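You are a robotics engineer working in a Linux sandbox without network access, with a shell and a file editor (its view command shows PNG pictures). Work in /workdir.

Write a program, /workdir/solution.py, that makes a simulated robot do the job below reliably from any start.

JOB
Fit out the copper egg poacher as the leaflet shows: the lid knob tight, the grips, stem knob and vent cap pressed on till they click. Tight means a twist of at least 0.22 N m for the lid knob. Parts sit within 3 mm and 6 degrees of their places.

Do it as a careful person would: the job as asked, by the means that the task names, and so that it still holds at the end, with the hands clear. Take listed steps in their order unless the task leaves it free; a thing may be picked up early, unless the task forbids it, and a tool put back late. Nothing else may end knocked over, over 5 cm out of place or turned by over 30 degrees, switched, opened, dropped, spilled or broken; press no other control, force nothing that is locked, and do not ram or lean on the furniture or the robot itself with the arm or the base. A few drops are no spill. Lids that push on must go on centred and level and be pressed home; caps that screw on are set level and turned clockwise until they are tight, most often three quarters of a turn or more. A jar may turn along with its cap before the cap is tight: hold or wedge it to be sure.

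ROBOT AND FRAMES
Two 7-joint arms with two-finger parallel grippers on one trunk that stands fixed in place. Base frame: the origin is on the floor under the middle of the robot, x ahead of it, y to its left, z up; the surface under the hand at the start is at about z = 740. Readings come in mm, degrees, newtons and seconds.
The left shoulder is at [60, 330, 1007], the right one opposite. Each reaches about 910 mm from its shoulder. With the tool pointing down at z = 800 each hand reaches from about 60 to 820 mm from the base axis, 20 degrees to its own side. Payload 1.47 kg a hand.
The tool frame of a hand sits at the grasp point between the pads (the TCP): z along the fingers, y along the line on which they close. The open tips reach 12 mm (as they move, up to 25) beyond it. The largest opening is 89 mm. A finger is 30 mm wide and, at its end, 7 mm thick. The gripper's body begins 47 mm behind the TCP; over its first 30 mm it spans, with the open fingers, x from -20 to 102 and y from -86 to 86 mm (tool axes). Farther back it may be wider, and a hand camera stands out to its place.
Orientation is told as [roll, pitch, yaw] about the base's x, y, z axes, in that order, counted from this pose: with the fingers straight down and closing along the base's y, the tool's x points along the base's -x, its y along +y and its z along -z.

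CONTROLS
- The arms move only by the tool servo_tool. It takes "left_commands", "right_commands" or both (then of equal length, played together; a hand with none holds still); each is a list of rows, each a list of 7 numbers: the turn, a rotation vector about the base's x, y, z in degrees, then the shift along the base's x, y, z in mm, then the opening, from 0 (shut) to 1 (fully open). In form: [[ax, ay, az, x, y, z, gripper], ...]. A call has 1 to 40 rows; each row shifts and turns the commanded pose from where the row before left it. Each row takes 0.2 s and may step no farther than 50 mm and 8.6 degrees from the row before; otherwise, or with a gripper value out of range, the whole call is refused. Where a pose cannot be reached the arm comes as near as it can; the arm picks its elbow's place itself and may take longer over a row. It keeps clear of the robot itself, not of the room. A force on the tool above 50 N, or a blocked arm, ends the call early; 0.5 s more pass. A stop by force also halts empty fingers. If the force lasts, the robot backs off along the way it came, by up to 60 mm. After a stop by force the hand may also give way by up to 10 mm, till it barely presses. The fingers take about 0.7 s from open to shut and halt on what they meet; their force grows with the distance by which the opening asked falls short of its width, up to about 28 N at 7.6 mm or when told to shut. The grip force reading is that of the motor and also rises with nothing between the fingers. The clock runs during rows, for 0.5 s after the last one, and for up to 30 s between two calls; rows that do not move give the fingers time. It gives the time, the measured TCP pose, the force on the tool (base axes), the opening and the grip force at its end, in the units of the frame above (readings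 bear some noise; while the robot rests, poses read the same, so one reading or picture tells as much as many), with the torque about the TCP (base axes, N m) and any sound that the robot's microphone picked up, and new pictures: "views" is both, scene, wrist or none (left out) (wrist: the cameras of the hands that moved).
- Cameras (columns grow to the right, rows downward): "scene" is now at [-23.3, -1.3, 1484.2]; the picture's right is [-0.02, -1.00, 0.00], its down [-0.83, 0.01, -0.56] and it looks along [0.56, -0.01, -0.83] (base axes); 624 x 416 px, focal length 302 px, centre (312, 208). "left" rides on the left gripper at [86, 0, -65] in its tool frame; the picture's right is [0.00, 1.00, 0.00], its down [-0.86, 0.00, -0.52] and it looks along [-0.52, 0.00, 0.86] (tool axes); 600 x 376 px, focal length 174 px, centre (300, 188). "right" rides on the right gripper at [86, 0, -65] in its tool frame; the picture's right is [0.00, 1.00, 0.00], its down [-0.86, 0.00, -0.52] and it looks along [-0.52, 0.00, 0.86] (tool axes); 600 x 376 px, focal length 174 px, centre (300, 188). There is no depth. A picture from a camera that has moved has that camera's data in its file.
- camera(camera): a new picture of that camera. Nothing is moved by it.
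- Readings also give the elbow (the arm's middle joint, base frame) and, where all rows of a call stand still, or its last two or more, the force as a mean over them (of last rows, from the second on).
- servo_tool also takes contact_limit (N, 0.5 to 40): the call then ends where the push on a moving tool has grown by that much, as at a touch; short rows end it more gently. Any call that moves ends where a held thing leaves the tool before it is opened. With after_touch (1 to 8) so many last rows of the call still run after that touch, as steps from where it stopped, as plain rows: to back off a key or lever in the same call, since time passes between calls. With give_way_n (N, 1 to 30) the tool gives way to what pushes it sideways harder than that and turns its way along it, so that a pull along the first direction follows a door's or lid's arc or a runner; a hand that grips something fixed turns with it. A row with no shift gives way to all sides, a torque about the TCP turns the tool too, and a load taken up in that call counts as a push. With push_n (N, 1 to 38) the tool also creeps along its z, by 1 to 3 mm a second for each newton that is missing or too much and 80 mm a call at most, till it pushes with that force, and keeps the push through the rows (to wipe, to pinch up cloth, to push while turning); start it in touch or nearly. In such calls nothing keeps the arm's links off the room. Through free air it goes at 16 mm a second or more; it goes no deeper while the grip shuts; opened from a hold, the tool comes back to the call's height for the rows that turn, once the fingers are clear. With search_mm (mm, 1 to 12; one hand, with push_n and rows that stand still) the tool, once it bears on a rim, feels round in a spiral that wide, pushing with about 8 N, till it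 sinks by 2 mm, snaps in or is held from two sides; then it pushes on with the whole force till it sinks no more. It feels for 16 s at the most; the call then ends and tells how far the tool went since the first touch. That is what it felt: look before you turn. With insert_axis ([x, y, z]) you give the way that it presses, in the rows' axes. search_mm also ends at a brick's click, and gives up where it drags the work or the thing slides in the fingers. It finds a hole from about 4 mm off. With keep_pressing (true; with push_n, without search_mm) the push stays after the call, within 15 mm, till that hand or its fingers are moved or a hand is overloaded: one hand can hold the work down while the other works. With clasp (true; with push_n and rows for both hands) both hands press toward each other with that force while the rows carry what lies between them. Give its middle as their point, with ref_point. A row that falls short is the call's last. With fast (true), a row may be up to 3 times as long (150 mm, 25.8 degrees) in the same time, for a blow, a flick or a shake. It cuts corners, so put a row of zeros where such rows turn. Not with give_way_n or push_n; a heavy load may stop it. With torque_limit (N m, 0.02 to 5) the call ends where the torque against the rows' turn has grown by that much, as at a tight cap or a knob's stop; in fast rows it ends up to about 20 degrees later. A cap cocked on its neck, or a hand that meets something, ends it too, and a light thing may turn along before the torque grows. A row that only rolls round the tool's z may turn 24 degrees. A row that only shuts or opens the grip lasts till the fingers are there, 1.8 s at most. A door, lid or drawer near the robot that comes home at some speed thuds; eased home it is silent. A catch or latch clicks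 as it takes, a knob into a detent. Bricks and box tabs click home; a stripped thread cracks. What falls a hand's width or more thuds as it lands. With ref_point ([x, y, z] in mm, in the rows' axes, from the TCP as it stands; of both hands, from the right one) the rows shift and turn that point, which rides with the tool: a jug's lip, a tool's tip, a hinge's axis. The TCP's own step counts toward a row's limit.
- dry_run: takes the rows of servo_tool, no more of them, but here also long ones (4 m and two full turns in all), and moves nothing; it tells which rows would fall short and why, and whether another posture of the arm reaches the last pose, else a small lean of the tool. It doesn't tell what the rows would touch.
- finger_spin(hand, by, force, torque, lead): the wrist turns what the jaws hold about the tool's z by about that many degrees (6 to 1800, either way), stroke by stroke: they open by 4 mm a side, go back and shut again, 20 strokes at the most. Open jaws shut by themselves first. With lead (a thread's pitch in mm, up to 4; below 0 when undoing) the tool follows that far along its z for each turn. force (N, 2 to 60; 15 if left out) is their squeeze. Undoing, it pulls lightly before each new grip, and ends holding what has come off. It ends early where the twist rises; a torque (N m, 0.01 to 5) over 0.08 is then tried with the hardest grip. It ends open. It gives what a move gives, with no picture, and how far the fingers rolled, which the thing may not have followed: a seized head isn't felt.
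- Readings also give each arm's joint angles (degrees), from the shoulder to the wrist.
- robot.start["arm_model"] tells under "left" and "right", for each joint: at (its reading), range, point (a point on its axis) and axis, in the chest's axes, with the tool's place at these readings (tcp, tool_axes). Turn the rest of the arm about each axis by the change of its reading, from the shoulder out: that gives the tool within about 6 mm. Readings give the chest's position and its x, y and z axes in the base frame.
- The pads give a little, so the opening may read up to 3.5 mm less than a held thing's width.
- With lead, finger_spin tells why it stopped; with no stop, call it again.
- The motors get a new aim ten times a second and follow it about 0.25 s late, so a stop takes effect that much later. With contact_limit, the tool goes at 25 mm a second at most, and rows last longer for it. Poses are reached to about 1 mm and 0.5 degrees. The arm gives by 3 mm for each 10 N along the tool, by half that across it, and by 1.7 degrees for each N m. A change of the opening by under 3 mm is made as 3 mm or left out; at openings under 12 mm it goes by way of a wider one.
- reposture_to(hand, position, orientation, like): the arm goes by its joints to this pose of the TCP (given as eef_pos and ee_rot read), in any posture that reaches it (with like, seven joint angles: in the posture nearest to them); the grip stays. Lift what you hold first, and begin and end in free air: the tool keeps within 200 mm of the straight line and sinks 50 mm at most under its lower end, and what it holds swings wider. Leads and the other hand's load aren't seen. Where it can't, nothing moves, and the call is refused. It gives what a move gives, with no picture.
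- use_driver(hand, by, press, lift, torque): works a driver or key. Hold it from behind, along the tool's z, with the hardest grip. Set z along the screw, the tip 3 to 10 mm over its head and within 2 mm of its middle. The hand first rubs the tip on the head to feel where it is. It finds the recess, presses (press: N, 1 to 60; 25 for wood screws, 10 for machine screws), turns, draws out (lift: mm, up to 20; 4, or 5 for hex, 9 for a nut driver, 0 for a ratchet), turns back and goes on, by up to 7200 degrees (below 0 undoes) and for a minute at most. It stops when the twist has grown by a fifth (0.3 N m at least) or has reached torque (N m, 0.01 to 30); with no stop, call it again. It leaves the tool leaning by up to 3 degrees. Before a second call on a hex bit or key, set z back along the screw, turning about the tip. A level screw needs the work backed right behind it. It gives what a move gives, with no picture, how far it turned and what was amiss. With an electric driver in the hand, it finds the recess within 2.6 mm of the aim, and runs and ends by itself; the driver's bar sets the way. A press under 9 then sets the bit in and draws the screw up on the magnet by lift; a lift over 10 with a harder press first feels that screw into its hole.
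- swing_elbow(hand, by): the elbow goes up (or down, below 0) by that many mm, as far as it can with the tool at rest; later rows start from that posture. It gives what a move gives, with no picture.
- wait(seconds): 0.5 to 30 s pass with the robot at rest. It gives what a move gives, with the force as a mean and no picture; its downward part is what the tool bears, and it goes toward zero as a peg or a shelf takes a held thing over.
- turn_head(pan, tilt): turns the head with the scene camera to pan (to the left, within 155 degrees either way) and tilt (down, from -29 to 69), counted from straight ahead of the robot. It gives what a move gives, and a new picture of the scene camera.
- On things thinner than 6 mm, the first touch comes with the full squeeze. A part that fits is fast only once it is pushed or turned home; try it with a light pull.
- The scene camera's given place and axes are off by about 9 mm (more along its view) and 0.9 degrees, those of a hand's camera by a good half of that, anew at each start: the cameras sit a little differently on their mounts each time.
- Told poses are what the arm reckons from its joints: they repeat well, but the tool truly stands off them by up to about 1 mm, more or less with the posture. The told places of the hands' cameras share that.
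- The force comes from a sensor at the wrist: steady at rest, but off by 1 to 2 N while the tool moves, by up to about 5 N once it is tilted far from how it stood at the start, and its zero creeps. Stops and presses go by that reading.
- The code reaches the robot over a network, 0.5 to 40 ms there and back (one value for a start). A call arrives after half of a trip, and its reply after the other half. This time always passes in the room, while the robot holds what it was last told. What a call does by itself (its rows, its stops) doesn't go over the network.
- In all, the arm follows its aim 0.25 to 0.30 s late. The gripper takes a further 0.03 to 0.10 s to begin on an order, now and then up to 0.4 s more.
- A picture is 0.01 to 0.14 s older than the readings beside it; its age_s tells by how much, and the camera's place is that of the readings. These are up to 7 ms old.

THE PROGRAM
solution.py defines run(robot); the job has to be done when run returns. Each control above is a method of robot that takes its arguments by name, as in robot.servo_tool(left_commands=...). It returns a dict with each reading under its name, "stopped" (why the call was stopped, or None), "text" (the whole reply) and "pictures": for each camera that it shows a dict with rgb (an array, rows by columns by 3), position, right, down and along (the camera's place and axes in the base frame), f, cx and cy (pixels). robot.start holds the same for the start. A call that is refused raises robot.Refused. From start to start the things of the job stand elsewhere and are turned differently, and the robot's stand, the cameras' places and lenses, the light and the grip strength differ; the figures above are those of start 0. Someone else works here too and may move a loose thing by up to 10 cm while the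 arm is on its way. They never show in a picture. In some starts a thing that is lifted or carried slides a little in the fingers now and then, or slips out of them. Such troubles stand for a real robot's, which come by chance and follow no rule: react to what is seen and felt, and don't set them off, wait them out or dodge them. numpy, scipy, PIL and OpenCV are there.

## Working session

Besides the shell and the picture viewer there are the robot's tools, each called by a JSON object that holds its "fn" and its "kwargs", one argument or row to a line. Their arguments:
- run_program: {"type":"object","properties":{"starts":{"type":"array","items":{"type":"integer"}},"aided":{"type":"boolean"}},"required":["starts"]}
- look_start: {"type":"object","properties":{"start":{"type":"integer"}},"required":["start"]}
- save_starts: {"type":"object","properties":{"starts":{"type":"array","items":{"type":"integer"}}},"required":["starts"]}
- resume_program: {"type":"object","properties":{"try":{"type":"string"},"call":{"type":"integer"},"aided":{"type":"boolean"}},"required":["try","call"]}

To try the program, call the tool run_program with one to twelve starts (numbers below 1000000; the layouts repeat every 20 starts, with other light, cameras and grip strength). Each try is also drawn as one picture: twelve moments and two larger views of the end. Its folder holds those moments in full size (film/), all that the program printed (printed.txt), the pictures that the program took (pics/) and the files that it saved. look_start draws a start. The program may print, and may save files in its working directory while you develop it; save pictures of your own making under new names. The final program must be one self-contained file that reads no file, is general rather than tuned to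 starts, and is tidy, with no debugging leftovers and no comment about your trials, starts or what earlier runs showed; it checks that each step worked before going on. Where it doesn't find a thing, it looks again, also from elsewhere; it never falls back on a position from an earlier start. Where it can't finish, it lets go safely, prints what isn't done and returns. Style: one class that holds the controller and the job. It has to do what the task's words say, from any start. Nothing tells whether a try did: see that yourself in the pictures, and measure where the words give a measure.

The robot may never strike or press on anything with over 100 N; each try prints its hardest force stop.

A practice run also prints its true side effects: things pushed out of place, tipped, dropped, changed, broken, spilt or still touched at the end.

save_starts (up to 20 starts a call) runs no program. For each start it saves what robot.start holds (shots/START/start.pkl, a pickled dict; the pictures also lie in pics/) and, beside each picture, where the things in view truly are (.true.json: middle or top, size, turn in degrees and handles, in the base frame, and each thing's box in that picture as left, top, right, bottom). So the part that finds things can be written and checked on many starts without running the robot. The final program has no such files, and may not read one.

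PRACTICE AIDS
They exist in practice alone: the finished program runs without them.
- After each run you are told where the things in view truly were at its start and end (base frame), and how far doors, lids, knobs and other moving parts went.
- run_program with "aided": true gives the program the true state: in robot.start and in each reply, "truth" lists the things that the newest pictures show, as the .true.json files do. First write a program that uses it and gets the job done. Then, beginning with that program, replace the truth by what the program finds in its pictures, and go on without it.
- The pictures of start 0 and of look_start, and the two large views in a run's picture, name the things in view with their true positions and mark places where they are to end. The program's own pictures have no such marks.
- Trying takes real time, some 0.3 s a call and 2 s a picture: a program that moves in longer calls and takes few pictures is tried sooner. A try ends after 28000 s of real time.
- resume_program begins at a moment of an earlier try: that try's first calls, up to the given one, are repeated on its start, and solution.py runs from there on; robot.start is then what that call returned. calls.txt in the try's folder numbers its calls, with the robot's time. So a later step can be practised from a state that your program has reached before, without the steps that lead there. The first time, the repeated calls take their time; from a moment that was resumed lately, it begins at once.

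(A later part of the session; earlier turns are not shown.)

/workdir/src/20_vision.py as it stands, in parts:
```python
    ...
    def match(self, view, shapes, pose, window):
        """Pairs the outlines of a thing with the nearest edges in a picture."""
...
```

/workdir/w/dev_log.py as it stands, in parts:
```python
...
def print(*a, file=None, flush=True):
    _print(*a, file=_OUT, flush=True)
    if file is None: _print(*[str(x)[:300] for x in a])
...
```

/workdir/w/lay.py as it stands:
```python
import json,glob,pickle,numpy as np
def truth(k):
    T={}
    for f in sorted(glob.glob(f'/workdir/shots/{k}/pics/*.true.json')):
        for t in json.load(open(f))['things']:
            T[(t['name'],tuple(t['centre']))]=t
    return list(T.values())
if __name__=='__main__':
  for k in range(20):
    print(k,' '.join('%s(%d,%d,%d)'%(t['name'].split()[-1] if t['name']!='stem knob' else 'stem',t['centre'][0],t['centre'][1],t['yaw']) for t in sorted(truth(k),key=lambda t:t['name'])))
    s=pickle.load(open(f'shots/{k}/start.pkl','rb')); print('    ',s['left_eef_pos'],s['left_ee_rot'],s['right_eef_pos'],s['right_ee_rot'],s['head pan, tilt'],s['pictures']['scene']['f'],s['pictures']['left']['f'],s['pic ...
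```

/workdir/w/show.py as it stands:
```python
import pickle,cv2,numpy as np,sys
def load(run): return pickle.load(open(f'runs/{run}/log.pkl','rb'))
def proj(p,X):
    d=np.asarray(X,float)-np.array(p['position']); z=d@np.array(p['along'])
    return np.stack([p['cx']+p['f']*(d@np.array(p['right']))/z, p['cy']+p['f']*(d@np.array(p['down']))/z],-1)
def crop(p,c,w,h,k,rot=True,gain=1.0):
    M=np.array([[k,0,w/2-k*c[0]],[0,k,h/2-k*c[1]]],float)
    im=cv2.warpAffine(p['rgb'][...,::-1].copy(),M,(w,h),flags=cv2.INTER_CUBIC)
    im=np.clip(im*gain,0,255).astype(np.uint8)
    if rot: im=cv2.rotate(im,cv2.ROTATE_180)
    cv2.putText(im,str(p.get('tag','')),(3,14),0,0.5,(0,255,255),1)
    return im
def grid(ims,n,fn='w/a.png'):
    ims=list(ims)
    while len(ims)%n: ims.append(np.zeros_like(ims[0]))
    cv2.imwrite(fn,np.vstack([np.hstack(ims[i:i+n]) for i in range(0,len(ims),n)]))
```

```bash
cd /workdir && cat src/50_work.py; echo ------; cat w/dev_log.py; echo -----; cat w/dev_x.py; echo ----; cat w/mk.sh w/res.sh w/p.sh w/ed.py
```

```text
    # ---------------------------------------------------------- taking and leaving

    def examine(self, grasp):
        """Measures a part from close by, just before it is taken."""
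        hand, thing = grasp.hand, grasp.thing
        self.make_way_for(hand)
        self.set_opening(hand, grasp.opening)
        views = self.look(hand, top_of(thing), grasp.yaw)
        before = thing.pose
        pose, score = self.locate(views, thing.kind, before, align=True)
        if score > 0.5:
            thing.pose = pose
        self.review(views)
        if score <= 0.5:
            self.things = without(self.things, thing)
        if score <= 0.5 or apart(pose, before) > 12:
            raise RuntimeError(f"the {thing.kind.name} isn't where it was")
        thing.pose = pose

    def close_on(self, hand, name, width, place, over, yaw, pitch=0.0):
        """Lowers the open fingers round something and shuts them."""
        opening = self.opening[hand]
        self.travel(hand, over, yaw, pitch)
        if not self.feel_to(hand, place):
            self.set_opening(hand, 0.0)
            if abs(self.width(hand) - width) < 3:
                return
            self.set_opening(hand, opening)
        self.servo(hand, (over[2] - self.tcp(hand)[2]) * UP)
        raise RuntimeError(f"the {hand} hand missed the {name}")

    def take(self, grasp):
        """Grips a part, and notes how it sits in the fingers."""
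        hand, thing = grasp.hand, grasp.thing
        self.set_opening(hand, grasp.opening)
        self.close_on(hand, thing.kind.name, grasp.width, grasp.place, grasp.over, grasp.yaw, grasp.pitch)
        axes = tool_axes(grasp.yaw, grasp.pitch)
        offset = (thing.pose[:3] - self.tcp(hand)) @ axes * [1, 0, 1]
        turn = thing.pose[3] - self.yaw(hand)
        if thing.kind is GRIP:
            turn -= wrap(turn, 90)
        posts, frame = thing.kind.posts, [0, 0, 0, grasp.yaw + turn]
        hull = np.vstack([rings((radius, 0), (radius, top), at=(x, y), count=24) for x, y, top, radius in posts])
        load = Record(thing=thing, grasp=grasp, width=self.width(hand), offset=offset, turn=turn, clicked=False,
                      outline=offset + placed(hull, frame) @ axes,
                      discs=np.c_[offset + placed(posts[:, :3] * [1, 1, 0], frame) @ axes, posts[:, 3]])
        self.held[hand], thing.base = load, None

    def let_go(self, hand, pose, spread=12.0):
        """Takes the push off a part, opens the fingers and draws them clear of it."""
        load = self.held[hand]
        self.held[hand] = None
        load.thing.pose = pose
        self.opening[hand] = load.width + spread
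        self.servo(hand, 0.25 * self.push(hand) * (self.push(hand) > 5) * UP, rest=3)
        tops = [thing.pose[2] + thing.kind.posts[:, 2].max() for thing in self.things if apart(thing.pose, pose) < 100]
        self.servo(hand, (max(tops) + 40 - self.tcp(hand)[2]) * UP)

    def set_down(self, landing):
        hand = landing.hand
        place = landing.pose[:3] - tool_axes(landing.yaw, landing.pitch) @ self.held[hand].offset
        self.carry(hand, place + 12 * UP, landing.yaw, landing.pitch)
        self.feel_to(hand, place - 1.5 * UP)
        self.let_go(hand, landing.pose, landing.opening - landing.width)

    def shift(self, things, keep_out=None):
        """Moves one of these parts to a spot where it is easier to take, or out of the way."""
        plan = self.plan_shift(things, keep_out=keep_out)
        if plan is not None:
            self.examine(plan[0])
            plan = self.plan_shift([plan[0].thing], [plan[0].hand], keep_out)
        if plan is None:
            raise RuntimeError(f"no hand can get hold of the {things[0].kind.name}")
        self.take(plan[0])
        self.set_down(plan[1])

    # --------------------------------------------------------------- the poacher

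    def sight_poacher(self, views):
        """Measures where the poacher stands; tells whether it is about where it was."""
        anchor = self.anchor()
        pose, score = self.fit(views, anchor.shapes, anchor.pose, (7, 3, 1.5, 1.5), align=True)
        if score > 0.4:
            self.relocate_poacher(pose)
        return score > 0.4

    def find_poacher(self, hand=None, yaw=None, at=None):
        """Looks at the poacher with an empty hand, and for it if it has moved; gives the pictures."""
        hand = hand or min(SIDES, key=lambda hand: apart(self.anchor().pose, self.arms[hand].point[0]))
        self.make_way_for(hand)
        for wider in (False, False, True, False):
            top = top_of(self.anchor())
            views = self.look(hand, top if at is None else np.r_[at[:2], top[2]],
                              self.fitted(PAN)[0].pose[3] + 90 if yaw is None else yaw)
            found = self.sight_poacher(views)
            self.review(views)
            if found:
                return views
            yaw = at = None
            if wider:
                self.survey()
        raise RuntimeError("the poacher isn't where it was")

    def bring_pan_near(self):
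        """Slides the pan by a lug if the hands can't work on it where it stands."""
        for _ in range(8):
            plan = None if self.handy(self.fitted(PAN)[0].pose) else self.plan_slide()
            if plan is None:
                return
            if plan.in_way:
                self.shift(plan.in_way, keep_out=plan.swept)
                continue
            hand, pan = plan.hand, self.fitted(PAN)[0]
            self.set_opening(hand, plan.width + 14)
            self.find_poacher(hand)
            if apart(pan.pose, plan.poses[0]) > 6:
                continue
            start = within(pan.pose, plan.local)
            self.close_on(hand, "pan", plan.width, start[:3], start[:3] + 40 * UP, start[3])
            path = [within(pose + pan.pose - plan.poses[0], plan.local) for pose in plan.poses]
            for move in np.diff(path, axis=0):
                if self.servo(hand, move[:3], move[3], stride=5, contact_limit=20):
                    break
            self.relocate(pan, within(np.r_[self.tcp(hand)[:2], start[2], self.yaw(hand)],
                                      relative(plan.local, np.zeros(4))))
            self.set_opening(hand, plan.width + 14)
            self.servo(hand, 45 * UP)
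            self.find_poacher(hand)

    # ------------------------------------------------------------------- fitting

    def lower_in(self, hand, task, plan):
        """Brings a part to its place and lowers it in; where it lands on an edge, it feels round for the way."""
        load, anchor = self.held[hand], self.anchor()
        goal = within(self.fitted(task.base)[0].pose, plan.place)
        yaw = plan.yaw + (wrap(goal[3] - load.turn - plan.yaw, task.kind.period) if task.kind.period else 0)
        seat = goal[:3] - tool_axes(yaw) @ load.offset
        self.carry(hand, seat + (task.entry + 10) * UP, yaw)
        pose, score = self.fit([self.snap(hand)], anchor.shapes, anchor.pose, (5, 2, 1.5))
        if score < 0.2 or apart(within(pose, relative(anchor.pose, goal)), goal) > 4:
            raise RuntimeError("the poacher isn't where it was")
        for searches_left in (2, 1, 0):
            self.feel_to(hand, np.r_[self.aim[hand][:2] if searches_left < 2 else seat[:2], seat[2] + task.rest - 2.5])
            if searches_left and self.tcp(hand)[2] > seat[2] + task.rest + 3.5:
                self.servo(hand, rest=2, push_n=8, search_mm=3)
            if self.tcp(hand)[2] < seat[2] + task.rest + 3.5:
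                return seat
        raise RuntimeError(f"the {task.kind.name} doesn't go in")

    def press_home(self, hand):
        """Pushes harder and harder until a click is heard."""
        for force in range(11, 30, 3):
            self.servo(hand, rest=3, push_n=force)
            if self.held[hand].clicked:
                return
        raise RuntimeError(f"the {self.held[hand].thing.kind.name} doesn't click")

    def grip_anew(self, hand, place):
        """Opens the fingers on the knob, turns the hand back and shuts them; gives the twist read while open."""
        load = self.held[hand]
        self.held[hand] = None
        self.opening[hand] = load.width + 12
        self.servo(hand, 0.3 * max(self.push(hand), 0) * UP, rest=2)
        self.swing(hand, self.posture(hand, place, bearing(place - self.arms[hand].point[0]) - 25))
        idle = self.twist(hand)
        self.set_opening(hand, 0.0)
        self.held[hand] = load
        return idle

    def tighten(self, hand, idle, push):
        """Turns the knob on in small steps while a push holds the lid still; tells whether it got tight."""
        self.servo(hand, rest=3, push_n=push, keep_pressing=True)
        turned = 0.0
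        while self.twist(hand) - idle < TIGHT and turned < 32:
            turn = np.clip(45 * (TIGHT + idle - self.twist(hand)), 1.5, 6)
            self.servo(hand, turn=-turn, rest=1, push_n=push, keep_pressing=True)
            turned += turn
        return self.twist(hand) - idle >= TIGHT

    def screw_home(self, hand, seat):
        """Turns the knob down its thread stroke by stroke, until it is tight."""
        place, push = np.r_[seat[:2], self.tcp(hand)[2]], 15
        for _ in range(12):
            roll = self.joints(hand)[6]
            stopped = self.servo(hand, turn=-min(310, 160 + SIDES[hand] * roll), push_n=6, torque_limit=0.12)
            place[2] = max(seat[2], place[2] - PITCH * abs(self.joints(hand)[6] - roll) / 360)
            idle = self.grip_anew(hand, place)
            if stopped:
                if self.tighten(hand, idle, push):
                    return
                push = min(push + 3, 24)
                self.grip_anew(hand, place)
        raise RuntimeError("the lid knob doesn't get tight")

    def fit_part(self, task):
        """Takes one part of a step to its place and fixes it there."""
        if not self.loose(task.kind):
            self.survey()
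            if not self.loose(task.kind):
                raise RuntimeError(f"no {task.kind.name} is to be seen")
        self.bring_pan_near()
        if self.plan(task, self.loose(task.kind)) is None:
            self.shift(self.loose(task.kind))
        plan, base = self.plan(task, self.loose(task.kind)), self.fitted(task.base)[0]
        if plan is not None:
            views = self.find_poacher(plan.grasp.hand, plan.yaw, within(base.pose, plan.place))
            if base.kind is RACK:
                self.measure(views, base, lift=False)
            self.examine(plan.grasp)
            plan = self.plan(task, [plan.grasp.thing], [plan.grasp.hand])
        if plan is None:
            raise RuntimeError(f"the {task.kind.name} is hard to get at")
        hand, part = plan.grasp.hand, plan.grasp.thing
        self.take(plan.grasp)
        seat = self.lower_in(hand, task, plan)
        if task.fixing == "press":
            self.press_home(hand)
        elif task.fixing == "screw":
            self.screw_home(hand, seat)
        part.base, part.local, part.shapes = base, plan.place, task.seated
        goal = within(base.pose, plan.place)
        self.let_go(hand, goal, spread=10)
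        if task.kind is GRIP:
            base.shapes = PAN.body + [outline("black", placed(GRIP_SHAPE, grip.local)) for grip in self.fitted(GRIP)] + [
                mark for mark in PAN.marks if all(mark.points[0, 0] * grip.local[0] < 0 for grip in self.fitted(GRIP))]
        views = self.find_poacher(hand, plan.yaw, goal)
        self.measure(views, part, lift=True)

    def measure(self, views, part, lift):
        """Measures how a fitted part sits on its base."""
        pose, score = self.fit(views, part.shapes, part.pose, (4, 2, 1.5), (1, 1, lift, part.kind.period > 0))
        if score > 0.5 and part.kind is RACK:
            part.local = relative(part.base.pose, np.r_[pose[:2], part.pose[2:3], pose[3]])
            self.relocate(part, within(part.base.pose, part.local))
        return pose, score

    # ------------------------------------------------------------------- the job

    def recover(self):
        """Sets down whatever a hand still holds, and looks where the poacher is."""
        for hand, load in self.held.items():
            if load is not None:
                landing = self.landing(load.grasp, load.turn, load.thing.pose, onward=False)
                if landing is None:
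                    raise RuntimeError(f"there is no room to set down the {load.thing.kind.name}")
                self.set_down(landing)
        if self.anchor() is not None:
            self.find_poacher()

    def work(self):
        if not self.things:
            self.survey()
        for task in STEPS:
            setbacks, troubled = 0, False
            while len(self.fitted(task.kind)) < task.kind.count:
                try:
                    if troubled:
                        self.recover()
                    self.fit_part(task)
                    troubled = False
                except (RuntimeError, self.robot.Refused) as trouble:
                    print(f"setback: {trouble}")
                    setbacks, troubled = setbacks + 1, True
                    if setbacks > 4:
                        raise
        for hand in SIDES:
            self.park(hand)


def run(robot):
    PoacherJob(robot).work()
------


import pickle, traceback, time as _time
np.set_printoptions(suppress=True, precision=2, linewidth=200)
_LOG = []
def _strip(x):
    return Record(kind=x.kind.name, pose=x.pose.copy(), fitted=x.base is not None)
def _wrap(name, after):
    f = getattr(PoacherJob, name)
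    def g(self, *a, **k):
        r = f(self, *a, **k); after(self, r, *a, **k); return r
    setattr(PoacherJob, name, g)
def _snap(j, v, cam):
    h = j.held.get(cam)
    _LOG.append(dict(cam=cam, f=v.f, axes=v.axes, origin=v.origin, centre=v.centre, mounts=dict(j.mounts), things=[_strip(t) for t in j.things], leaflet=j.leaflet, table=j.table,
        held=None if h is None else dict(kind=h.thing.kind.name, offset=h.offset, turn=h.turn, outline=h.outline, width=h.width), truth=j.last_truth,
        state={k: x for k, x in j.now.items() if k not in ('pictures', 'arm_model', 'truth')}))
_OUT = open('say.txt', 'w')
def _say(j, *a): print('%5.0f #%d' % (j.now['t'], len(_LOG)), *a, flush=True, file=_OUT)
_print = print
def print(*a, file=None, flush=True):
    _print(*a, file=_OUT, flush=True)
    if file is None: _print(*[str(x)[:300] for x in a])
def _st(j, h): return '%s y%.1f F%s T%.2f w%.1f' % (j.tcp(h), j.yaw(h), np.array(j.now[h + '_wrist_force']), j.twist(h), j.width(h))
_wrap('snap', _snap)
_wrap('survey', lambda j, r: _say(j, 'survey', ' '.join('%s(%.0f,%.0f,%.0f)' % (t.kind.name.split()[0], *t.pose[[0, 1, 3]]) for t in j.things), 'leaflet', j.leaflet))
_wrap('take', lambda j, r, g: _say(j, 'took', g.thing.kind.name, g.hand, g.thing.pose, 'yaw %.0f pitch %.0f' % (g.yaw, g.pitch), 'off', j.held[g.hand].offset, 'w', j.held[g.hand].width))
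_wrap('set_down', lambda j, r, l: _say(j, 'set down', l.pose))
_wrap('lower_in', lambda j, r, h, task, plan: _say(j, '  in', j.tcp(h) - r, 'F', np.array(j.now[h + '_wrist_force']), 'j3 %.0f' % j.joints(h)[2]))
_sv = PoacherJob.servo
def _sv2(j, h, *a, **k):
    if 'search_mm' not in k: return _sv(j, h, *a, **k)
    p = j.tcp(h); r = _sv(j, h, *a, **k); _say(j, '    SEARCH', j.tcp(h) - p, np.array(j.now[h + '_wrist_force']), r, [l[:150] for l in j.now['text'].splitlines() if 'felt' in l or 'sank' in l or 'search' in l]); return r
PoacherJob.servo = _sv2
_wrap('press_home', lambda j, r, h: _say(j, '  pressed', _st(j, h)))
_wrap('screw_home', lambda j, r, h, *a: _say(j, '  screwed', _st(j, h)))
_TN = {'pan': 'copper pan', 'rack': 'cup rack', 'lid': 'copper lid', 'collar': 'brass knob collar'}
def _true(j, thing, near=None):
    c = [t for t in j.last_truth or [] if t['name'] == _TN.get(thing.kind.name, thing.kind.name)]
    t = min(c, key=lambda t: apart(t['centre'], thing.pose if near is None else near), default=None)
    return None if t is None else np.r_[t['centre'][:2], t['foot_top_z'][0], thing.pose[3] + wrap(t['yaw'] - thing.pose[3], thing.kind.period or 1e-6)]
def _rel(j, p):
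    a, b = _true(j, p.base), _true(j, p)
    return '' if a is None or b is None else np.round(relative(a, b) - p.local, 1)
_wrap('measure', lambda j, r, v, p, lift: _say(j, '  sits', p.kind.name, np.round(relative(p.base.pose, r[0]) - p.local, 1), '%.2f' % r[1], 'true', _rel(j, p)))
_wrap('tighten', lambda j, r, h, *a: _say(j, '    tighten', r, a, _st(j, h)))
_fit = PoacherJob.fit
def _fit2(self, *a, **k):
    self.last_fit = _fit(self, *a, **k); return self.last_fit
PoacherJob.fit = _fit2
_sp = PoacherJob.sight_poacher
def _sp2(j, views):
    p = j.anchor().pose.copy()
    try: return _sp(j, views)
    finally: _say(j, '  poacher', j.last_fit[0], 'd', j.last_fit[0] - p, '%.2f' % j.last_fit[1])
PoacherJob.sight_poacher = _sp2
_note = PoacherJob.note
def _note2(j, h, reply, aim=None):
    heard = [l for l in reply['text'].splitlines() if l.startswith('heard') and 'snap' not in l]
    if heard or reply['stopped'] and not any(w in reply['stopped'] for w in ('as much as was asked', 'by as much', 'torque', 'twist')):
        _say(j, '    !', reply['stopped'], heard, reply[h + '_eef_pos'])
    return _note(j, h, reply, aim)
PoacherJob.note = _note2
def _snap2(self, camera):
    o = self.robot.camera(camera=camera); self.last_truth = o.get('truth')
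    v = self.develop(camera, o['pictures'][camera]); _snap(self, v, camera)
    return v
PoacherJob.snap = _snap2
import io, base64, zlib
_STATES, _CALLS, _RESUME = {}, [0], None
_FIXED = {('k', i): k for i, k in enumerate(KINDS)}
class _P(pickle.Pickler):
    def persistent_id(self, o):
        return next((key for key, k in _FIXED.items() if k is o), None) if isinstance(o, Record) else None
class _U(pickle.Unpickler):
    def persistent_load(self, key): return _FIXED[tuple(key)]
def _keep(j):
    for t in j.things: t.sightings = []
    b = io.BytesIO(); _P(b).dump({k: v for k, v in vars(j).items() if k not in ('robot', 'now', 'last_fit', 'last_truth')})
    _STATES[_CALLS[0]] = base64.b64encode(zlib.compress(b.getvalue())).decode()
_fp = PoacherJob.fit_part
def _fp2(j, task):
    _say(j, '==', task.kind.name, 'call', _CALLS[0]); _keep(j); _fp(j, task)
PoacherJob.fit_part = _fp2
_rc = PoacherJob.recover
def _rc2(j, *a):
    _say(j, '== recover call', _CALLS[0], j.fallen and j.fallen.near); _keep(j); _rc(j, *a)
PoacherJob.recover = _rc2
class _Counting:
    def __init__(self, robot): self._r, self.start, self.Refused = robot, robot.start, robot.Refused
    def __getattr__(self, name):
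        def call(**k):
            _CALLS[0] += 1
            return getattr(self._r, name)(**k)
        return call
def _run(robot):
    robot = _Counting(robot)
    if _RESUME is None: return PoacherJob(robot).work()
    j = PoacherJob.__new__(PoacherJob); vars(j).update(_U(io.BytesIO(zlib.decompress(base64.b64decode(_RESUME[1])))).load())
    j.robot, j.now, _CALLS[0] = robot, robot.start, _RESUME[0]
    j.work()
def run(robot):
    t0 = _time.process_time()
    try: _run(robot)
    except Exception: print(traceback.format_exc(limit=-3)[-700:])
    print('cpu %.0f' % (_time.process_time() - t0))
    pickle.dump(_LOG, open('log.pkl', 'wb')); pickle.dump(_STATES, open('states.pkl', 'wb'))
-----

_rng = None
_play = PoacherJob.play
_DROP = [None]
def _play2(j, hand, moves, **o):
    if _DROP[0] is None or j.held[hand] is None or o or np.abs(moves[:, :2]).sum() < 40: return _play(j, hand, moves, **o)
    path = j.aim[hand] + np.cumsum(moves[:, :3], 0); left = np.linalg.norm(path[:, :2] - path[-1, :2], axis=1)
    want = _rng.uniform(*_DROP[0]); k = max(1, int(np.argmin(np.abs(left - want) + 0.01 * np.arange(len(left)))) + 1); _DROP[0] = None
    w = j.held[hand].width
    rows = [[0., 0., t, x, y, z, 0. if i < k else min(1., (w + 14) / FULL_OPEN)] for i, (x, y, z, t) in enumerate(moves.tolist() + [[0., 0., 0., 0.]] * 3)][:k + 2]
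    j.now = j.robot.servo_tool(**{hand + '_commands': rows}); j.aim[hand] = j.tcp(hand); j.opening[hand] = w + 14
    j.lose(hand)
PoacherJob.play = _play2
def _drop(j, task, span):
    _DROP[0] = span; before = [t.pose for t in j.loose(task.kind)]
    try: j.fit_part(task); return
    except RuntimeError as e:
        if j.fallen is None: print('other', e); return
    f, j.fallen = j.fallen, None; hand = f.hand
    j.servo(hand, 50 * UP); j.set_opening(hand, FULL_OPEN); first = len(_LOG)
    j.look(hand, np.r_[f.near[:2], 830], count=4)
    c = [t for p in _LOG[first:] for t in p['truth'] if t['name'] == _TN.get(f.kind.name, f.kind.name)
         and all(np.linalg.norm(np.array(t['centre']) - x.pose[:3] - [0, 0, x.kind.posts[:, 2].max() / 2]) > 8 for x in j.things if x.kind is f.kind)]
    t = min(c, key=lambda t: apart(t['centre'], f.near), default=None)
    print('DROP', f.kind.name, first, f.near, t and (t['centre'], t['tilt']))
    _LOG[first]['drop'] = dict(kind=f.kind.name, near=f.near, true=t)
    if t:
        j.things.append(Record(kind=kind('junk', 'red', (0, 0, 1, 2, 3), [(0, 0, t['foot_top_z'][1] - TABLE, max(t['size'][:2]) / 2)]), pose=np.r_[t['centre'][:2], TABLE, 0], base=j.fitted(PAN)[0], local=None, shapes=[]))
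        j.things[-1].local = relative(j.fitted(PAN)[0].pose, j.things[-1].pose)
        hand = min(SIDES, key=lambda h: abs(apart(t['centre'], j.arms[h].point[0]) - 465)); j.make_way_for(hand); j.set_opening(hand, FULL_OPEN)
        j.look(hand, np.r_[t['centre'][:2], min(t['foot_top_z'][1], t['centre'][2] + 25)], count=4)
def _work(j):
    global _rng
    seed = int(j.tcp('left')[0] * 10) + _SEED; _rng = np.random.default_rng(seed)
    print('PLAN', _PLAN(seed), seed % 4); j.survey(); G, R, K, C, L, CO, LK, VC = STEPS
    on, far = (15, 95), (110, 200)
    todo = {'A': [(G, 0), (G, (20, 90)), (R, 0), (K, on), (C, 0), (C, on), (C, far), (C, (40, 130)), (VC, far), (LK, far)],
            'B': [(G, 0), (G, 0), (R, 0), (C, 0), (C, 0), (C, 0), (C, 0), (L, 0), (CO, (5, 80)), (LK, (5, 50)), (VC, (5, 50))],
            'C': [(G, 0), (G, 0), (R, (20, 150))], 'D': [(G, 0), (G, 0), (L, (20, 150))],
            'E': [(R, 0), (K, 0)] + [(C, 0)] * (seed % 4) + [(C, (0, 70))] * min(2, 4 - seed % 4) + [(L, (60, 200))],
            'F': [(R, 0), (K, (10, 70)), (C, (0, 70)), (C, (0, 70)), (G, (60, 120)), (L, (10, 100))],
            'G': [(G, (0, 40)), (G, (0, 40)), (K, (10, 70)), (R, (10, 150)), (L, (100, 250))]}[_PLAN(seed)]
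    for task, span in todo:
        for _ in range(3):
            try:
                if task.base is not PAN and not j.fitted(task.base): task = Record(**{**vars(task), 'base': PAN, 'places': np.array([[0, 0, 62., 0]])})
                _drop(j, task, span) if span else j.fit_part(task); break
            except (RuntimeError, j.robot.Refused) as e:
                print('setback', e); _DROP[0] = None; j.fallen = None
                try: j.recover()
                except RuntimeError as e: print('recover', e)
PoacherJob.work = _work
_SEED = 0
_PLAN = lambda seed: 'EEEFG'[seed // 4 % 5]
----
#!/bin/bash
cd /workdir; cat src/[0-9]*.py w/dev_log.py "$@" > solution.py; python3 -m py_compile solution.py && echo built
#!/bin/bash
cd /workdir; d=$(ls -d runs/$1* | tail -1)
python3 -c "
import pickle; s=pickle.load(open('$d/states.pkl','rb')); print('_RESUME =', repr(($2, s[$2])))" > w/_res.py
shift; shift; w/mk.sh w/_res.py "$@"
#!/bin/bash
d=$(ls -d runs/*_start* | tail -1); [ -n "$1" ] && d=$(ls -d runs/$1* | tail -1)
sed -E 's/; the commanded pose[^[]*//; s/\[\]$//; s/ +/ /g' $d/say.txt | cut -c1-${2:-170}
def sub(fn, a, b, n=1):
    fn = 'src/' + fn; s = open(fn).read(); assert s.count(a) >= 1, (fn, a); open(fn, 'w').write(s.replace(a, b) if n == 0 else s.replace(a, b, n))
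def cut(fn, a, b, new):
    fn = 'src/' + fn; s = open(fn).read(); i = s.index(a); k = s.index(b, i + 1) if b else len(s); open(fn, 'w').write(s[:i] + new + s[k:])
H, M, V, S, P, W = '00_head.py', '10_motion.py', '20_vision.py', '30_survey.py', '40_plan.py', '50_work.py'
```

```bash
cd /workdir && cat w/off.py; echo ----; cat w/h2.py; echo ----; cat w/h1.py; ls; ls w; ls runs 2>/dev/null | tail -20; du -sh . ; df -h . | tail -1
```

```text
import sys,glob,pickle,time,types,os; sys.path.insert(0,'w')
from show import crop,grid
from lay import truth
exec(''.join(open(f).read() for f in sorted(glob.glob('src/[0-9]*.py'))))
np.set_printoptions(suppress=True,precision=2,linewidth=200)
NAMES={'copper pan':PAN,'cup rack':RACK,'egg cup':CUP,'copper lid':LID,'brass knob collar':COLLAR,'side grip':GRIP,'stem knob':STEM_KNOB,'lid knob':LID_KNOB,'vent cap':VENT_CAP}
def load(run):
    d=glob.glob('runs/'+run+'*')[0]; L=pickle.load(open(d+'/log.pkl','rb'))
    k=int(d.split('start')[1]); s=pickle.load(open(f'shots/{k%20}/start.pkl','rb'))
    j=PoacherJob(types.SimpleNamespace(start=s)); return j,L,k
def dev(j,p):
    j.now=p['state']; return j.develop(p['cam'],p)
def terr(T,what,pose):
    c=[t for t in T if NAMES.get(t['name']) is what]
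    if not c: return np.full(3,99.)
    t=min(c,key=lambda t:apart(t['centre'],pose))
    return np.r_[pose[:2]-t['centre'][:2],wrap(pose[3]-t['yaw'],what.period) if what.period else 0]
def draw(j,v,items,c=None,k=1,w=600,h=376,tag='',rot=True,gain=1.0):
    c=v.centre if c is None else (j.project(v,np.array(c[:3],float)) if len(c)>2 else np.array(c))
    rgb=v.rgb*(0.6+0.4*v.open[...,None])
    im=crop(dict(rgb=rgb.astype(np.uint8),tag=''),c,w,h,k,rot=False,gain=gain)
    for shapes,pose in items:
        for s in shapes:
            _,px,_=j.trace(v,s,pose,shapes)
            for q in (px-c)*k+[w/2,h/2]:
                if 0<=q[0]<w-1 and 0<=q[1]<h-1: im[int(round(q[1])),int(round(q[0]))]=(0,255,0)
    if rot and v.camera!='scene': im=cv2.rotate(im,cv2.ROTATE_180)
    cv2.putText(im,tag,(3,14),0,0.5,(0,255,255),1); return im
KIND={k.name:k for k in KINDS}
def load2(run):
    d='runs/'+run if os.path.isdir('runs/'+run) else sorted(glob.glob('runs/'+run+'*'))[-1]; L=pickle.load(open(d+'/log.pkl','rb'))
    k=int(d.split('start')[1]); s=pickle.load(open(f'shots/{k%20}/start.pkl','rb'))
    F=[f for f in sorted(glob.glob(d+'/pics/*.png'),key=lambda f:int(os.path.basename(f).split('_')[0])) if not os.path.basename(f).startswith('000')]
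    assert len(F)>=len(L),(len(F),len(L))
    for p,f in zip(L,F): p['file']=f; assert p['cam'] in f
    return PoacherJob(types.SimpleNamespace(start=s)),L
def view(j,p):
    j.now=p['state']; j.mounts=p['mounts']; j.table=p['table']; j.leaflet=p['leaflet']
    j.held={h:None for h in SIDES}
    if p['held']: j.held[p['cam']]=Record(**p['held'])
    pic=dict(rgb=cv2.imread(p['file'])[...,::-1],right=p['axes'][0],down=p['axes'][1],along=p['axes'][2],f=p['f'],position=p['origin'],cx=p['centre'][0]+.5,cy=p['centre'][1]+.5)
    return j.develop(p['cam'],pic)
def thing(p,name,fitted=None): return [t for t in p['things'] if t.kind==name and fitted in (None,t.fitted)]
def over(j,v,shapes,pose,c=None,k=1.3,w=780,h=490,tag='',win=2,gain=1.0):
    c=v.centre if c is None else j.project(v,np.array(c[:3],float))
    a=draw(j,v,[],c,k,w,h,'',rot=False,gain=gain)
    for s in shapes:
        for q in (j.trace(v,s,pose,shapes)[1]-c)*k+[w/2,h/2]: cv2.circle(a,tuple(int(round(x)) for x in q),1,(0,255,0),-1)
    m=j.match(v,shapes,pose,win); r=j.misfit(m,pose)
    for q,e in zip((m.edges-c)*k+[w/2,h/2],r):
        if abs(e)>0.8: cv2.circle(a,tuple(int(round(x)) for x in q),1,(0,0,255),-1)
    a=cv2.rotate(a,cv2.ROTATE_180); cv2.putText(a,tag,(3,14),0,0.5,(0,255,255),1); return a
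def restore(j,p):
    j.now=p['state']; j.mounts=p['mounts']; j.table=p['table']; j.leaflet=p['leaflet']
    j.things=[Record(kind=KIND[t.kind],pose=t.pose,base=(1 if t.fitted else None),local=None) for t in p['things']]
----
exec(open('w/off.py').read())
from multiprocessing import Pool
EPS,WL=eval(os.environ.get('PP','0.1,0.3'))
D=pickle.load(open('w/drops.pkl','rb'))
def setup(n,a=0):
    run,i,kn,t,near=D[n]; j,L=load2(run); what=KIND[kn]
    views=[view(j,q) for q in L[i+a:i+a+4]]
    p=L[i]; j.now=p['state']; j.things=[Record(kind=KIND[x.kind],pose=x.pose,base=(1 if x.fitted else None)) for x in p['things'] if x.kind!='junk']
    return j,views,what,t
def case(n):
    run,i,kn,t,near=D[n]
    j,views,what,t=setup(n)
    s='%2d %-9s t%3d z%d '%(n,kn,t['tilt'],t['centre'][2])
    j,views,what,t=setup(n,4)
    if len(views)<4: return s,None
    t0=time.time(); lead=np.array(t['centre'])+np.random.default_rng(n).normal(0,0.25*min(what.spot[2],50),3)
    p2,sc=j.identify(views,what,lead)
    s+='%s t%3.0f sc %.2f '%(np.round(placed([0,0,t['size'][2]/2],p2)-t['centre'],1),tilt_of(p2),sc)+'ev %.2f v%d bore %.2f %.2f'%j.dbg
    return s+(' yaw %.0f'%wrap(bearing(attitude(p2)[:,0])-t['yaw'],what.period) if what.period else ''),p2
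if __name__=='__main__':
    sel=[int(a) for a in sys.argv[1:]] or range(len(D))
    with Pool(2) as P_: R=P_.map(case,sel,1)
    print('\n'.join(r[0] for r in R)); pickle.dump(dict(zip(sel,[r[1] for r in R])),open('w/h2.pkl','wb'))
----
exec(open('w/off.py').read())
from multiprocessing import Pool
D=pickle.load(open('w/drops.pkl','rb'))
def case(n):
    run,i,kn,t,near=D[n]; j,L=load2(run); what=KIND[kn]
    views=[view(j,q) for q in L[i:i+4]]
    p=L[i]; j.now=p['state']; j.things=[Record(kind=KIND[x.kind],pose=x.pose,base=(1 if x.fitted else None)) for x in p['things'] if x.kind!='junk']
    t0=time.time(); ls=j.leads(views,what)
    return '%2d %-12s %3d %-9s t%3d z%d d%3.0f %.1fs '%(n,run,i,kn,t['tilt'],t['centre'][2],apart(near,t['centre']),time.time()-t0)+' '.join('%.0f(%.2f)'%(np.linalg.norm(l[:3]-t['centre']),l[3]) for l in ls)
with Pool(4) as P_: print('\n'.join(P_.map(case,range(len(D)))))
__pycache__
old
pics
runs
shots
solution.py
src
start0
w
R.pkl
_res.py
a.png
b.png
ba1.py
ba2.py
base.py
base2.py
dev_collect.py
dev_log.py
dev_truth.py
dev_x.py
drops.pkl
ed.py
geo.py
h1.py
h2.pkl
h2.py
h3.py
kin.py
lay.py
m0.png
m1.png
m2.png
m3.png
mk.sh
mount4.pkl
mounts.pkl
mounts0.pkl
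mounts6.pkl
o1.txt
o2.txt
off.py
ov.py
p.sh
prof
res.sh
shape.py
shelf.pkl
show.py
t.py
t2.py
037_start10
037_start11
037_start12
037_start13
038_start14
038_start15
038_start17
038_start18
039_start0
039_start1
039_start12
039_start16
039_start19
039_start2
039_start3
039_start4
039_start5
039_start6
039_start7
039_start8
2.3G	.
/dev/vda        252G  3.6G   78G   5% /
```

```bash
cd /workdir && cp -r src old/src_b && grep -h "sits" runs/03[356]_*/say.txt | sed -E 's/ +/ /g; s/^ ?[0-9]+ #[0-9]+ sits //' | python3 -c "
import sys,re,collections,numpy as np
np.set_printoptions(suppress=True,precision=1,linewidth=200)
D=collections.defaultdict(list)
for l in sys.stdin:
    m=re.match(r'(.*?) \[(.*?)\] ([\d.]+) true \[(.*?)\]',l)
    if m: D[m[1]].append([*map(float,m[2].split()),float(m[3]),*map(float,m[4].split())])
for k,v in D.items():
    v=np.array(v); print(k,len(v),'score',np.percentile(v[:,4]*100,[0,10,50]),'meas |max|',np.abs(v[:,:4]).max(0),'mean',v[:,:4].mean(0),'true |max|',np.abs(v[:,5:]).max(0),'mean',v[:,5:].mean(0),'err max',np.abs(v[:,:4]-v[:,5:]).max(0))
print(np.array(D['lid'])[:,8]); print(np.array(D['egg cup'])[:,[3,8]].T)
"; ls runs | grep -E "^03[3-6]" | tr '\n' ' '
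```

```text
side grip 19 score [34.  55.6 65. ] meas |max| [2.7 0.3 2.6 6. ] mean [0.1 0.  0.3 0.3] true |max| [1.6 1.4 0.  2. ] mean [-0.2  0.2  0.  -0.1] err max [3.7 1.4 2.6 7. ]
rack 53 score [39.  43.6 71. ] meas |max| [1.1 0.9 2.1 2.4] mean [-0.  -0.   0.1  0. ] true |max| [2.2 1.4 0.  1.3] mean [ 0.1 -0.1  0.  -0. ] err max [2.5 2.2 2.1 2.5]
stem knob 7 score [55. 55. 67.] meas |max| [1.  1.6 2.2 0. ] mean [ 0.1 -0.6  0.7  0. ] true |max| [0.  0.  0.  0.5] mean [0.  0.  0.  0.2] err max [1.  1.6 2.2 0.5]
egg cup 27 score [24.  31.6 51. ] meas |max| [ 1.2  1.3  3.6 15.5] mean [-0.  -0.2  1.5 -2.4] true |max| [ 1.5  1.5  0.4 14. ] mean [ 0.2 -0.2  0.4 -2.3] err max [1.9 1.8 3.2 2.1]
lid 6 score [71.  79.5 94. ] meas |max| [0.1 0.1 1.2 0.9] mean [ 0.  -0.  -0.1 -0.1] true |max| [1. 1. 0. 2.] mean [-0.1 -0.2  0.   0.2] err max [1.  1.  1.2 2.1]
collar 6 score [38.  54.5 73. ] meas |max| [0.3 0.5 1.9 0. ] mean [-0.  -0.1  1.1  0. ] true |max| [1.  1.  0.2 1.9] mean [0.1 0.2 0.2 0.1] err max [1.1 0.7 1.7 1.9]
lid knob 6 score [56. 57. 60.] meas |max| [0.3 0.4 1.4 0. ] mean [-0.  -0.1 -0.8  0. ] true |max| [0.  0.  0.  1.4] mean [0.  0.  0.  0.1] err max [0.3 0.4 1.4 1.4]
vent cap 6 score [78. 81. 86.] meas |max| [1.  0.3 0.8 0. ] mean [-0.2 -0.2 -0.3  0. ] true |max| [0.9 0.7 0.3 0.4] mean [-0.1 -0.2 -0.3 -0.2] err max [1.  0.7 0.8 0.4]
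[ 0.  1.  2.  0. -2.  0.]
[[ -6.3  -1.7  -1.9  -0.3   0.8  -1.4  -0.4  -1.4   0.2  -9.1  -6.8  -6.7   0.5  -2.3   1.4  -1.2   2.9  -0.3  -0.5   0.6 -15.5  -3.4  -0.6  -3.6   0.2  -5.6  -1.9]
 [ -8.    0.    0.   -1.    1.   -1.    0.   -1.   -1.   -9.   -7.   -7.    1.   -2.    2.    0.    1.    0.   -1.    0.  -14.   -3.    1.   -3.    0.   -6.   -4. ]]
033_start16 034_start16 035_start0 035_start1 035_start2 035_start3 035_start4 035_start5 035_start6 035_start7 035_start8 035_start9 036_start3 036_start4 
```

```bash
cd /workdir && for d in runs/03[56]_*; do echo $d; grep -E "took egg|sits egg|  in |SEARCH" $d/say.txt | sed -E 's/ +/ /g' | awk '/took egg/{p=1} p{print} /sits egg/{p=0}' | sed -E 's/^ ?[0-9]+ #[0-9]+ //; s/pitch 0 off//; s/took egg cup//; s/sits egg cup//' | paste -sd' ' | sed -E 's/ (left|right) /\n\1 /g' | cut -c1-220 ; done | head -50
```

```text
runs/035_start0

left [456.39 321.21 740. 351.41] yaw 531  [-0.36 -0. 39.8 ] w 55.7 in [0.27 0.24 7.2 ] F [ 0.6 0. -0.1] j3 15  [ 0.2 -1.2 2.1 -6.3] 0.39 true [ 1.1 -0.9 0.4 -8. ] 
left [387.32 163.92 740. 164.59] yaw 165  [ 0.16 -0. 39.7 ] w 56.0 in [ 0.38 -0.13 7.5 ] F [0.2 0.7 0. ] j3 8  [-0.4 -0.4 0.5 -1.7] 0.44 true [ 0.9 -0.1 0.4 0. ] 
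left [347.49 315.12 740. 313.02] yaw 493  [-0.1 -0. 39.8] w 56.0 
left [350.27 321.36 740. 327.2 ] yaw 507  [-0.39 -0. 39.6 ] w 55.7 in [ 0.31 -0.14 6.15] F [ 0.1 -0.4 -0.3] j3 15  [ 0.4 -1.2 1.6 -1.9] 0.65 true [-0.3 -0.5 0.4 0. ] 
left [549.61 139.35 740. 317.07] yaw 210  [ 0.27 -0. 39.6 ] w 54.7 
left [543.87 154.3 740. 319.39] yaw 499  [ 0.33 -0. 39.7 ] w 56.0 in [ 0.36 -0.36 5.9 ] F [-0.1 0.2 0.2] j3 1  [-0.5 -0.5 2.2 -0.3] 0.71 true [-0.7 -1.5 0.4 -1. ]
runs/035_start1

runs/035_start2

left [243.63 596.02 740. 348.61] yaw 529  [-0.41 0. 39.8 ] w 55.5 in [0.59 0.02 6.95] F [ 0.2 -0.2 0.3] j3 37  [ 0.8 -0.4 2.1 0.8] 0.70 true [-0.1 -0.5 0.4 1. ] 
left [487.54 572.99 740. 124.15] yaw 304  [-0.36 -0. 39.7 ] w 56.0 in [-0.04 -0.36 6.7 ] F [ 0.2 0.2 -0.2] j3 21  [-0.2 -0.5 1.9 -1.4] 0.72 true [-0.1 -0.5 0.4 -1. ] 
left [273.22 352.16 740. 346.97] yaw 240 pitch -12 off [11.38 -0. 41.64] w 55.5 
left [304.48 334.04 740. 352.7 ] yaw 533  [-0.16 -0. 39.7 ] w 56.0 in [0.07 0.14 6.3 ] F [ 0.3 0.1 -0.2] j3 11  [-0.3 0.5 2.2 -0.4] 0.34 true [ 0.4 -1.1 0.4 0. ] 
left [260.26 433.14 740. 177.86] yaw 210 pitch -12 off [11.19 0. 41.58] w 55.5 
left [275.02 454.27 740. 177.36] yaw 177  [-0.57 0. 40.1 ] w 56.0 in [-0.27 -0.02 6.4 ] F [-0.1 -0.1 -0.3] j3 22  [ 0.3 -0.7 0.7 -1.4] 0.48 true [-0.5 0.1 0.4 -1. ]
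runs/035_start3

runs/035_start4

runs/035_start5

left [295.21 189. 740. 343.42] yaw 523  [-0.15 -0. 40. ] w 55.5 in [ 0.05 -0.25 7.05] F [ 1.2 -0.9 0.1] j3 8  [-0.4 0.2 3.6 0.2] 0.31 true [-0.3 -0.5 0.4 -1. ] 
left [289.36 399.95 740. 76.76] yaw 257  [-0.03 -0. 39.8 ] w 56.0 in [ 0.37 -0.01 7.6 ] F [ 0.8 -0.4 -0.4] j3 21  [ 0.2 0.7 3.2 -9.1] 0.63 true [ 1.5 -0.3 0.4 -9. ] 
left [502.56 379.4 740. 89.25] yaw 89  [ 0. 0. 40.1] w 56.0 in [ 0.59 -0.03 7.35] F [ 1.1 -0.9 -0.1] j3 18  [-0.9 0.3 2. -6.8] 0.24 true [ 0.3 -0.5 0.4 -7. ] 
right [256.16 -43.81 740. 289.21] yaw 289  [ 0.04 0. 39.5 ] w 55.5 in [ 0.3 -0.24 5.1 ] F [0. 0.1 0.6] j3 -0  [-0.2 0.3 1.4 -6.7] 0.62 true [ 0.5 -0.7 0.4 -7. ]
runs/035_start6

left [318.96 173.09 740. 118.71] yaw 119  [-0.38 0. 39.1 ] w 55.4 in [ 0.18 -0.1 8.1 ] F [0.8 0.5 0.8] j3 1  [-1.1 -1.3 1. 0.5] 0.34 true [-0.5 -0.1 0.4 1. ] 
left [314.09 306.37 740. 0.61] yaw 181  [ 0.19 -0. 39.8 ] w 55.4 in [-0.18 -0.02 7.8 ] F [0.5 0.2 0.9] j3 10  [-0.2 0.5 2.4 -2.3] 0.36 true [ 0.3 1.1 0.4 -2. ] 
left [402.53 374.92 740. 293.74] yaw 474  [-0.07 -0. 39.5 ] w 55.4 in [-0.11 0.07 7.35] F [0.2 0.4 1.3] j3 13  [0.2 0.1 2.1 1.4] 0.72 true [-0.2 1.5 0.4 2. ] 
left [421.57 279.69 740. 215.49] yaw 215  [ 0.06 -0. 40.1 ] w 56.2 in [ 0.03 -0.13 7.05] F [-0.3 0.6 1.2] j3 -4  [-1. -0. 2.4 -1.2] 0.71 true [0.9 0.6 0.4 0. ]
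runs/035_start7

left [398.02 160.53 740. 348.36] yaw 528  [-0.22 -0. 40.1 ] w 55.9 in [0.05 0.31 6.7 ] F [0. 0.1 0.4] j3 10  [-0. -0. 1.7 2.9] 0.32 true [ 0.1 -0.9 0.4 1. ] 
right [355.62 9.21 740. 85.67] yaw 266  [ 0.21 0. 40.2 ] w 55.9 in [-0.13 -0.09 7.7 ] F [ 0. -0.2 0.9] j3 -8  [-0.2 0.2 1.9 -0.3] 0.69 true [-0.1 1.1 0.4 0. ] 
right [677.2 -37.91 740. 6.16] yaw 6  [ 0.02 -0. 39.4 ] w 55.7 in [0.34 0.46 7.75] F [-0.3 -0.1 0.4] j3 -27  [ 0.4 -0.2 1.4 -0.5] 0.65 true [ 0.1 -0.1 0.4 -1. ] 
left [499.6 442.56 740. 127.57] yaw 128  [-0.53 0. 39.7 ] w 55.9 in [-0.56 -0.13 7.5 ] F [-0.3 -0.5 0.4] j3 20  [-0.6 -0.9 0.3 0.6] 0.35 true [-0.1 0.9 0.4 0. ]
runs/035_start8

runs/035_start9

left [500.86 420.86 740. 88.77] yaw 269  [ 0.07 0. 40. ] w 55.9 in [0.52 0.01 7.9 ] F [ 2. -0.8 1.9] j3 -0  [ 0.1 -1. 0.1 -15.5] 0.67 true [ -0.7 -0.9 0.4 -14. ] 
left [476.01 572.19 740. 342.52] yaw 523  [ 0.17 0. 40. ] w 55.5 
left [469.62 514.56 740. 339.03] yaw 519  [ 0.04 0. 40.1 ] w 55.5 
left [470.2 514.5 740. 342.47] yaw 522  [-0.03 -0. 39.9 ] w 55.5 in [-0.16 -0.12 6.7 ] F [ 1.7 -1. 1.9] j3 12  [ 1. -0.3 -0.1 -3.4] 0.39 true [ 0.2 -0.2 0.4 -3. ] 
left [523.99 274.75 740. 86.47] yaw 86  [ 0.13 -0. 39.7 ] w 55.5 in [ 0.42 -0.23 7.75] F [ 1.6 -0.9 1.9] j3 1  [ 1. 0.6 -0.6 -0.6] 0.48 true [-0.1 -0.8 0.4 1. ] 
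left [518.75 153.93 740. 55.64] yaw 56  [ 0.16 -0. 40.1 ] w 55.5
```

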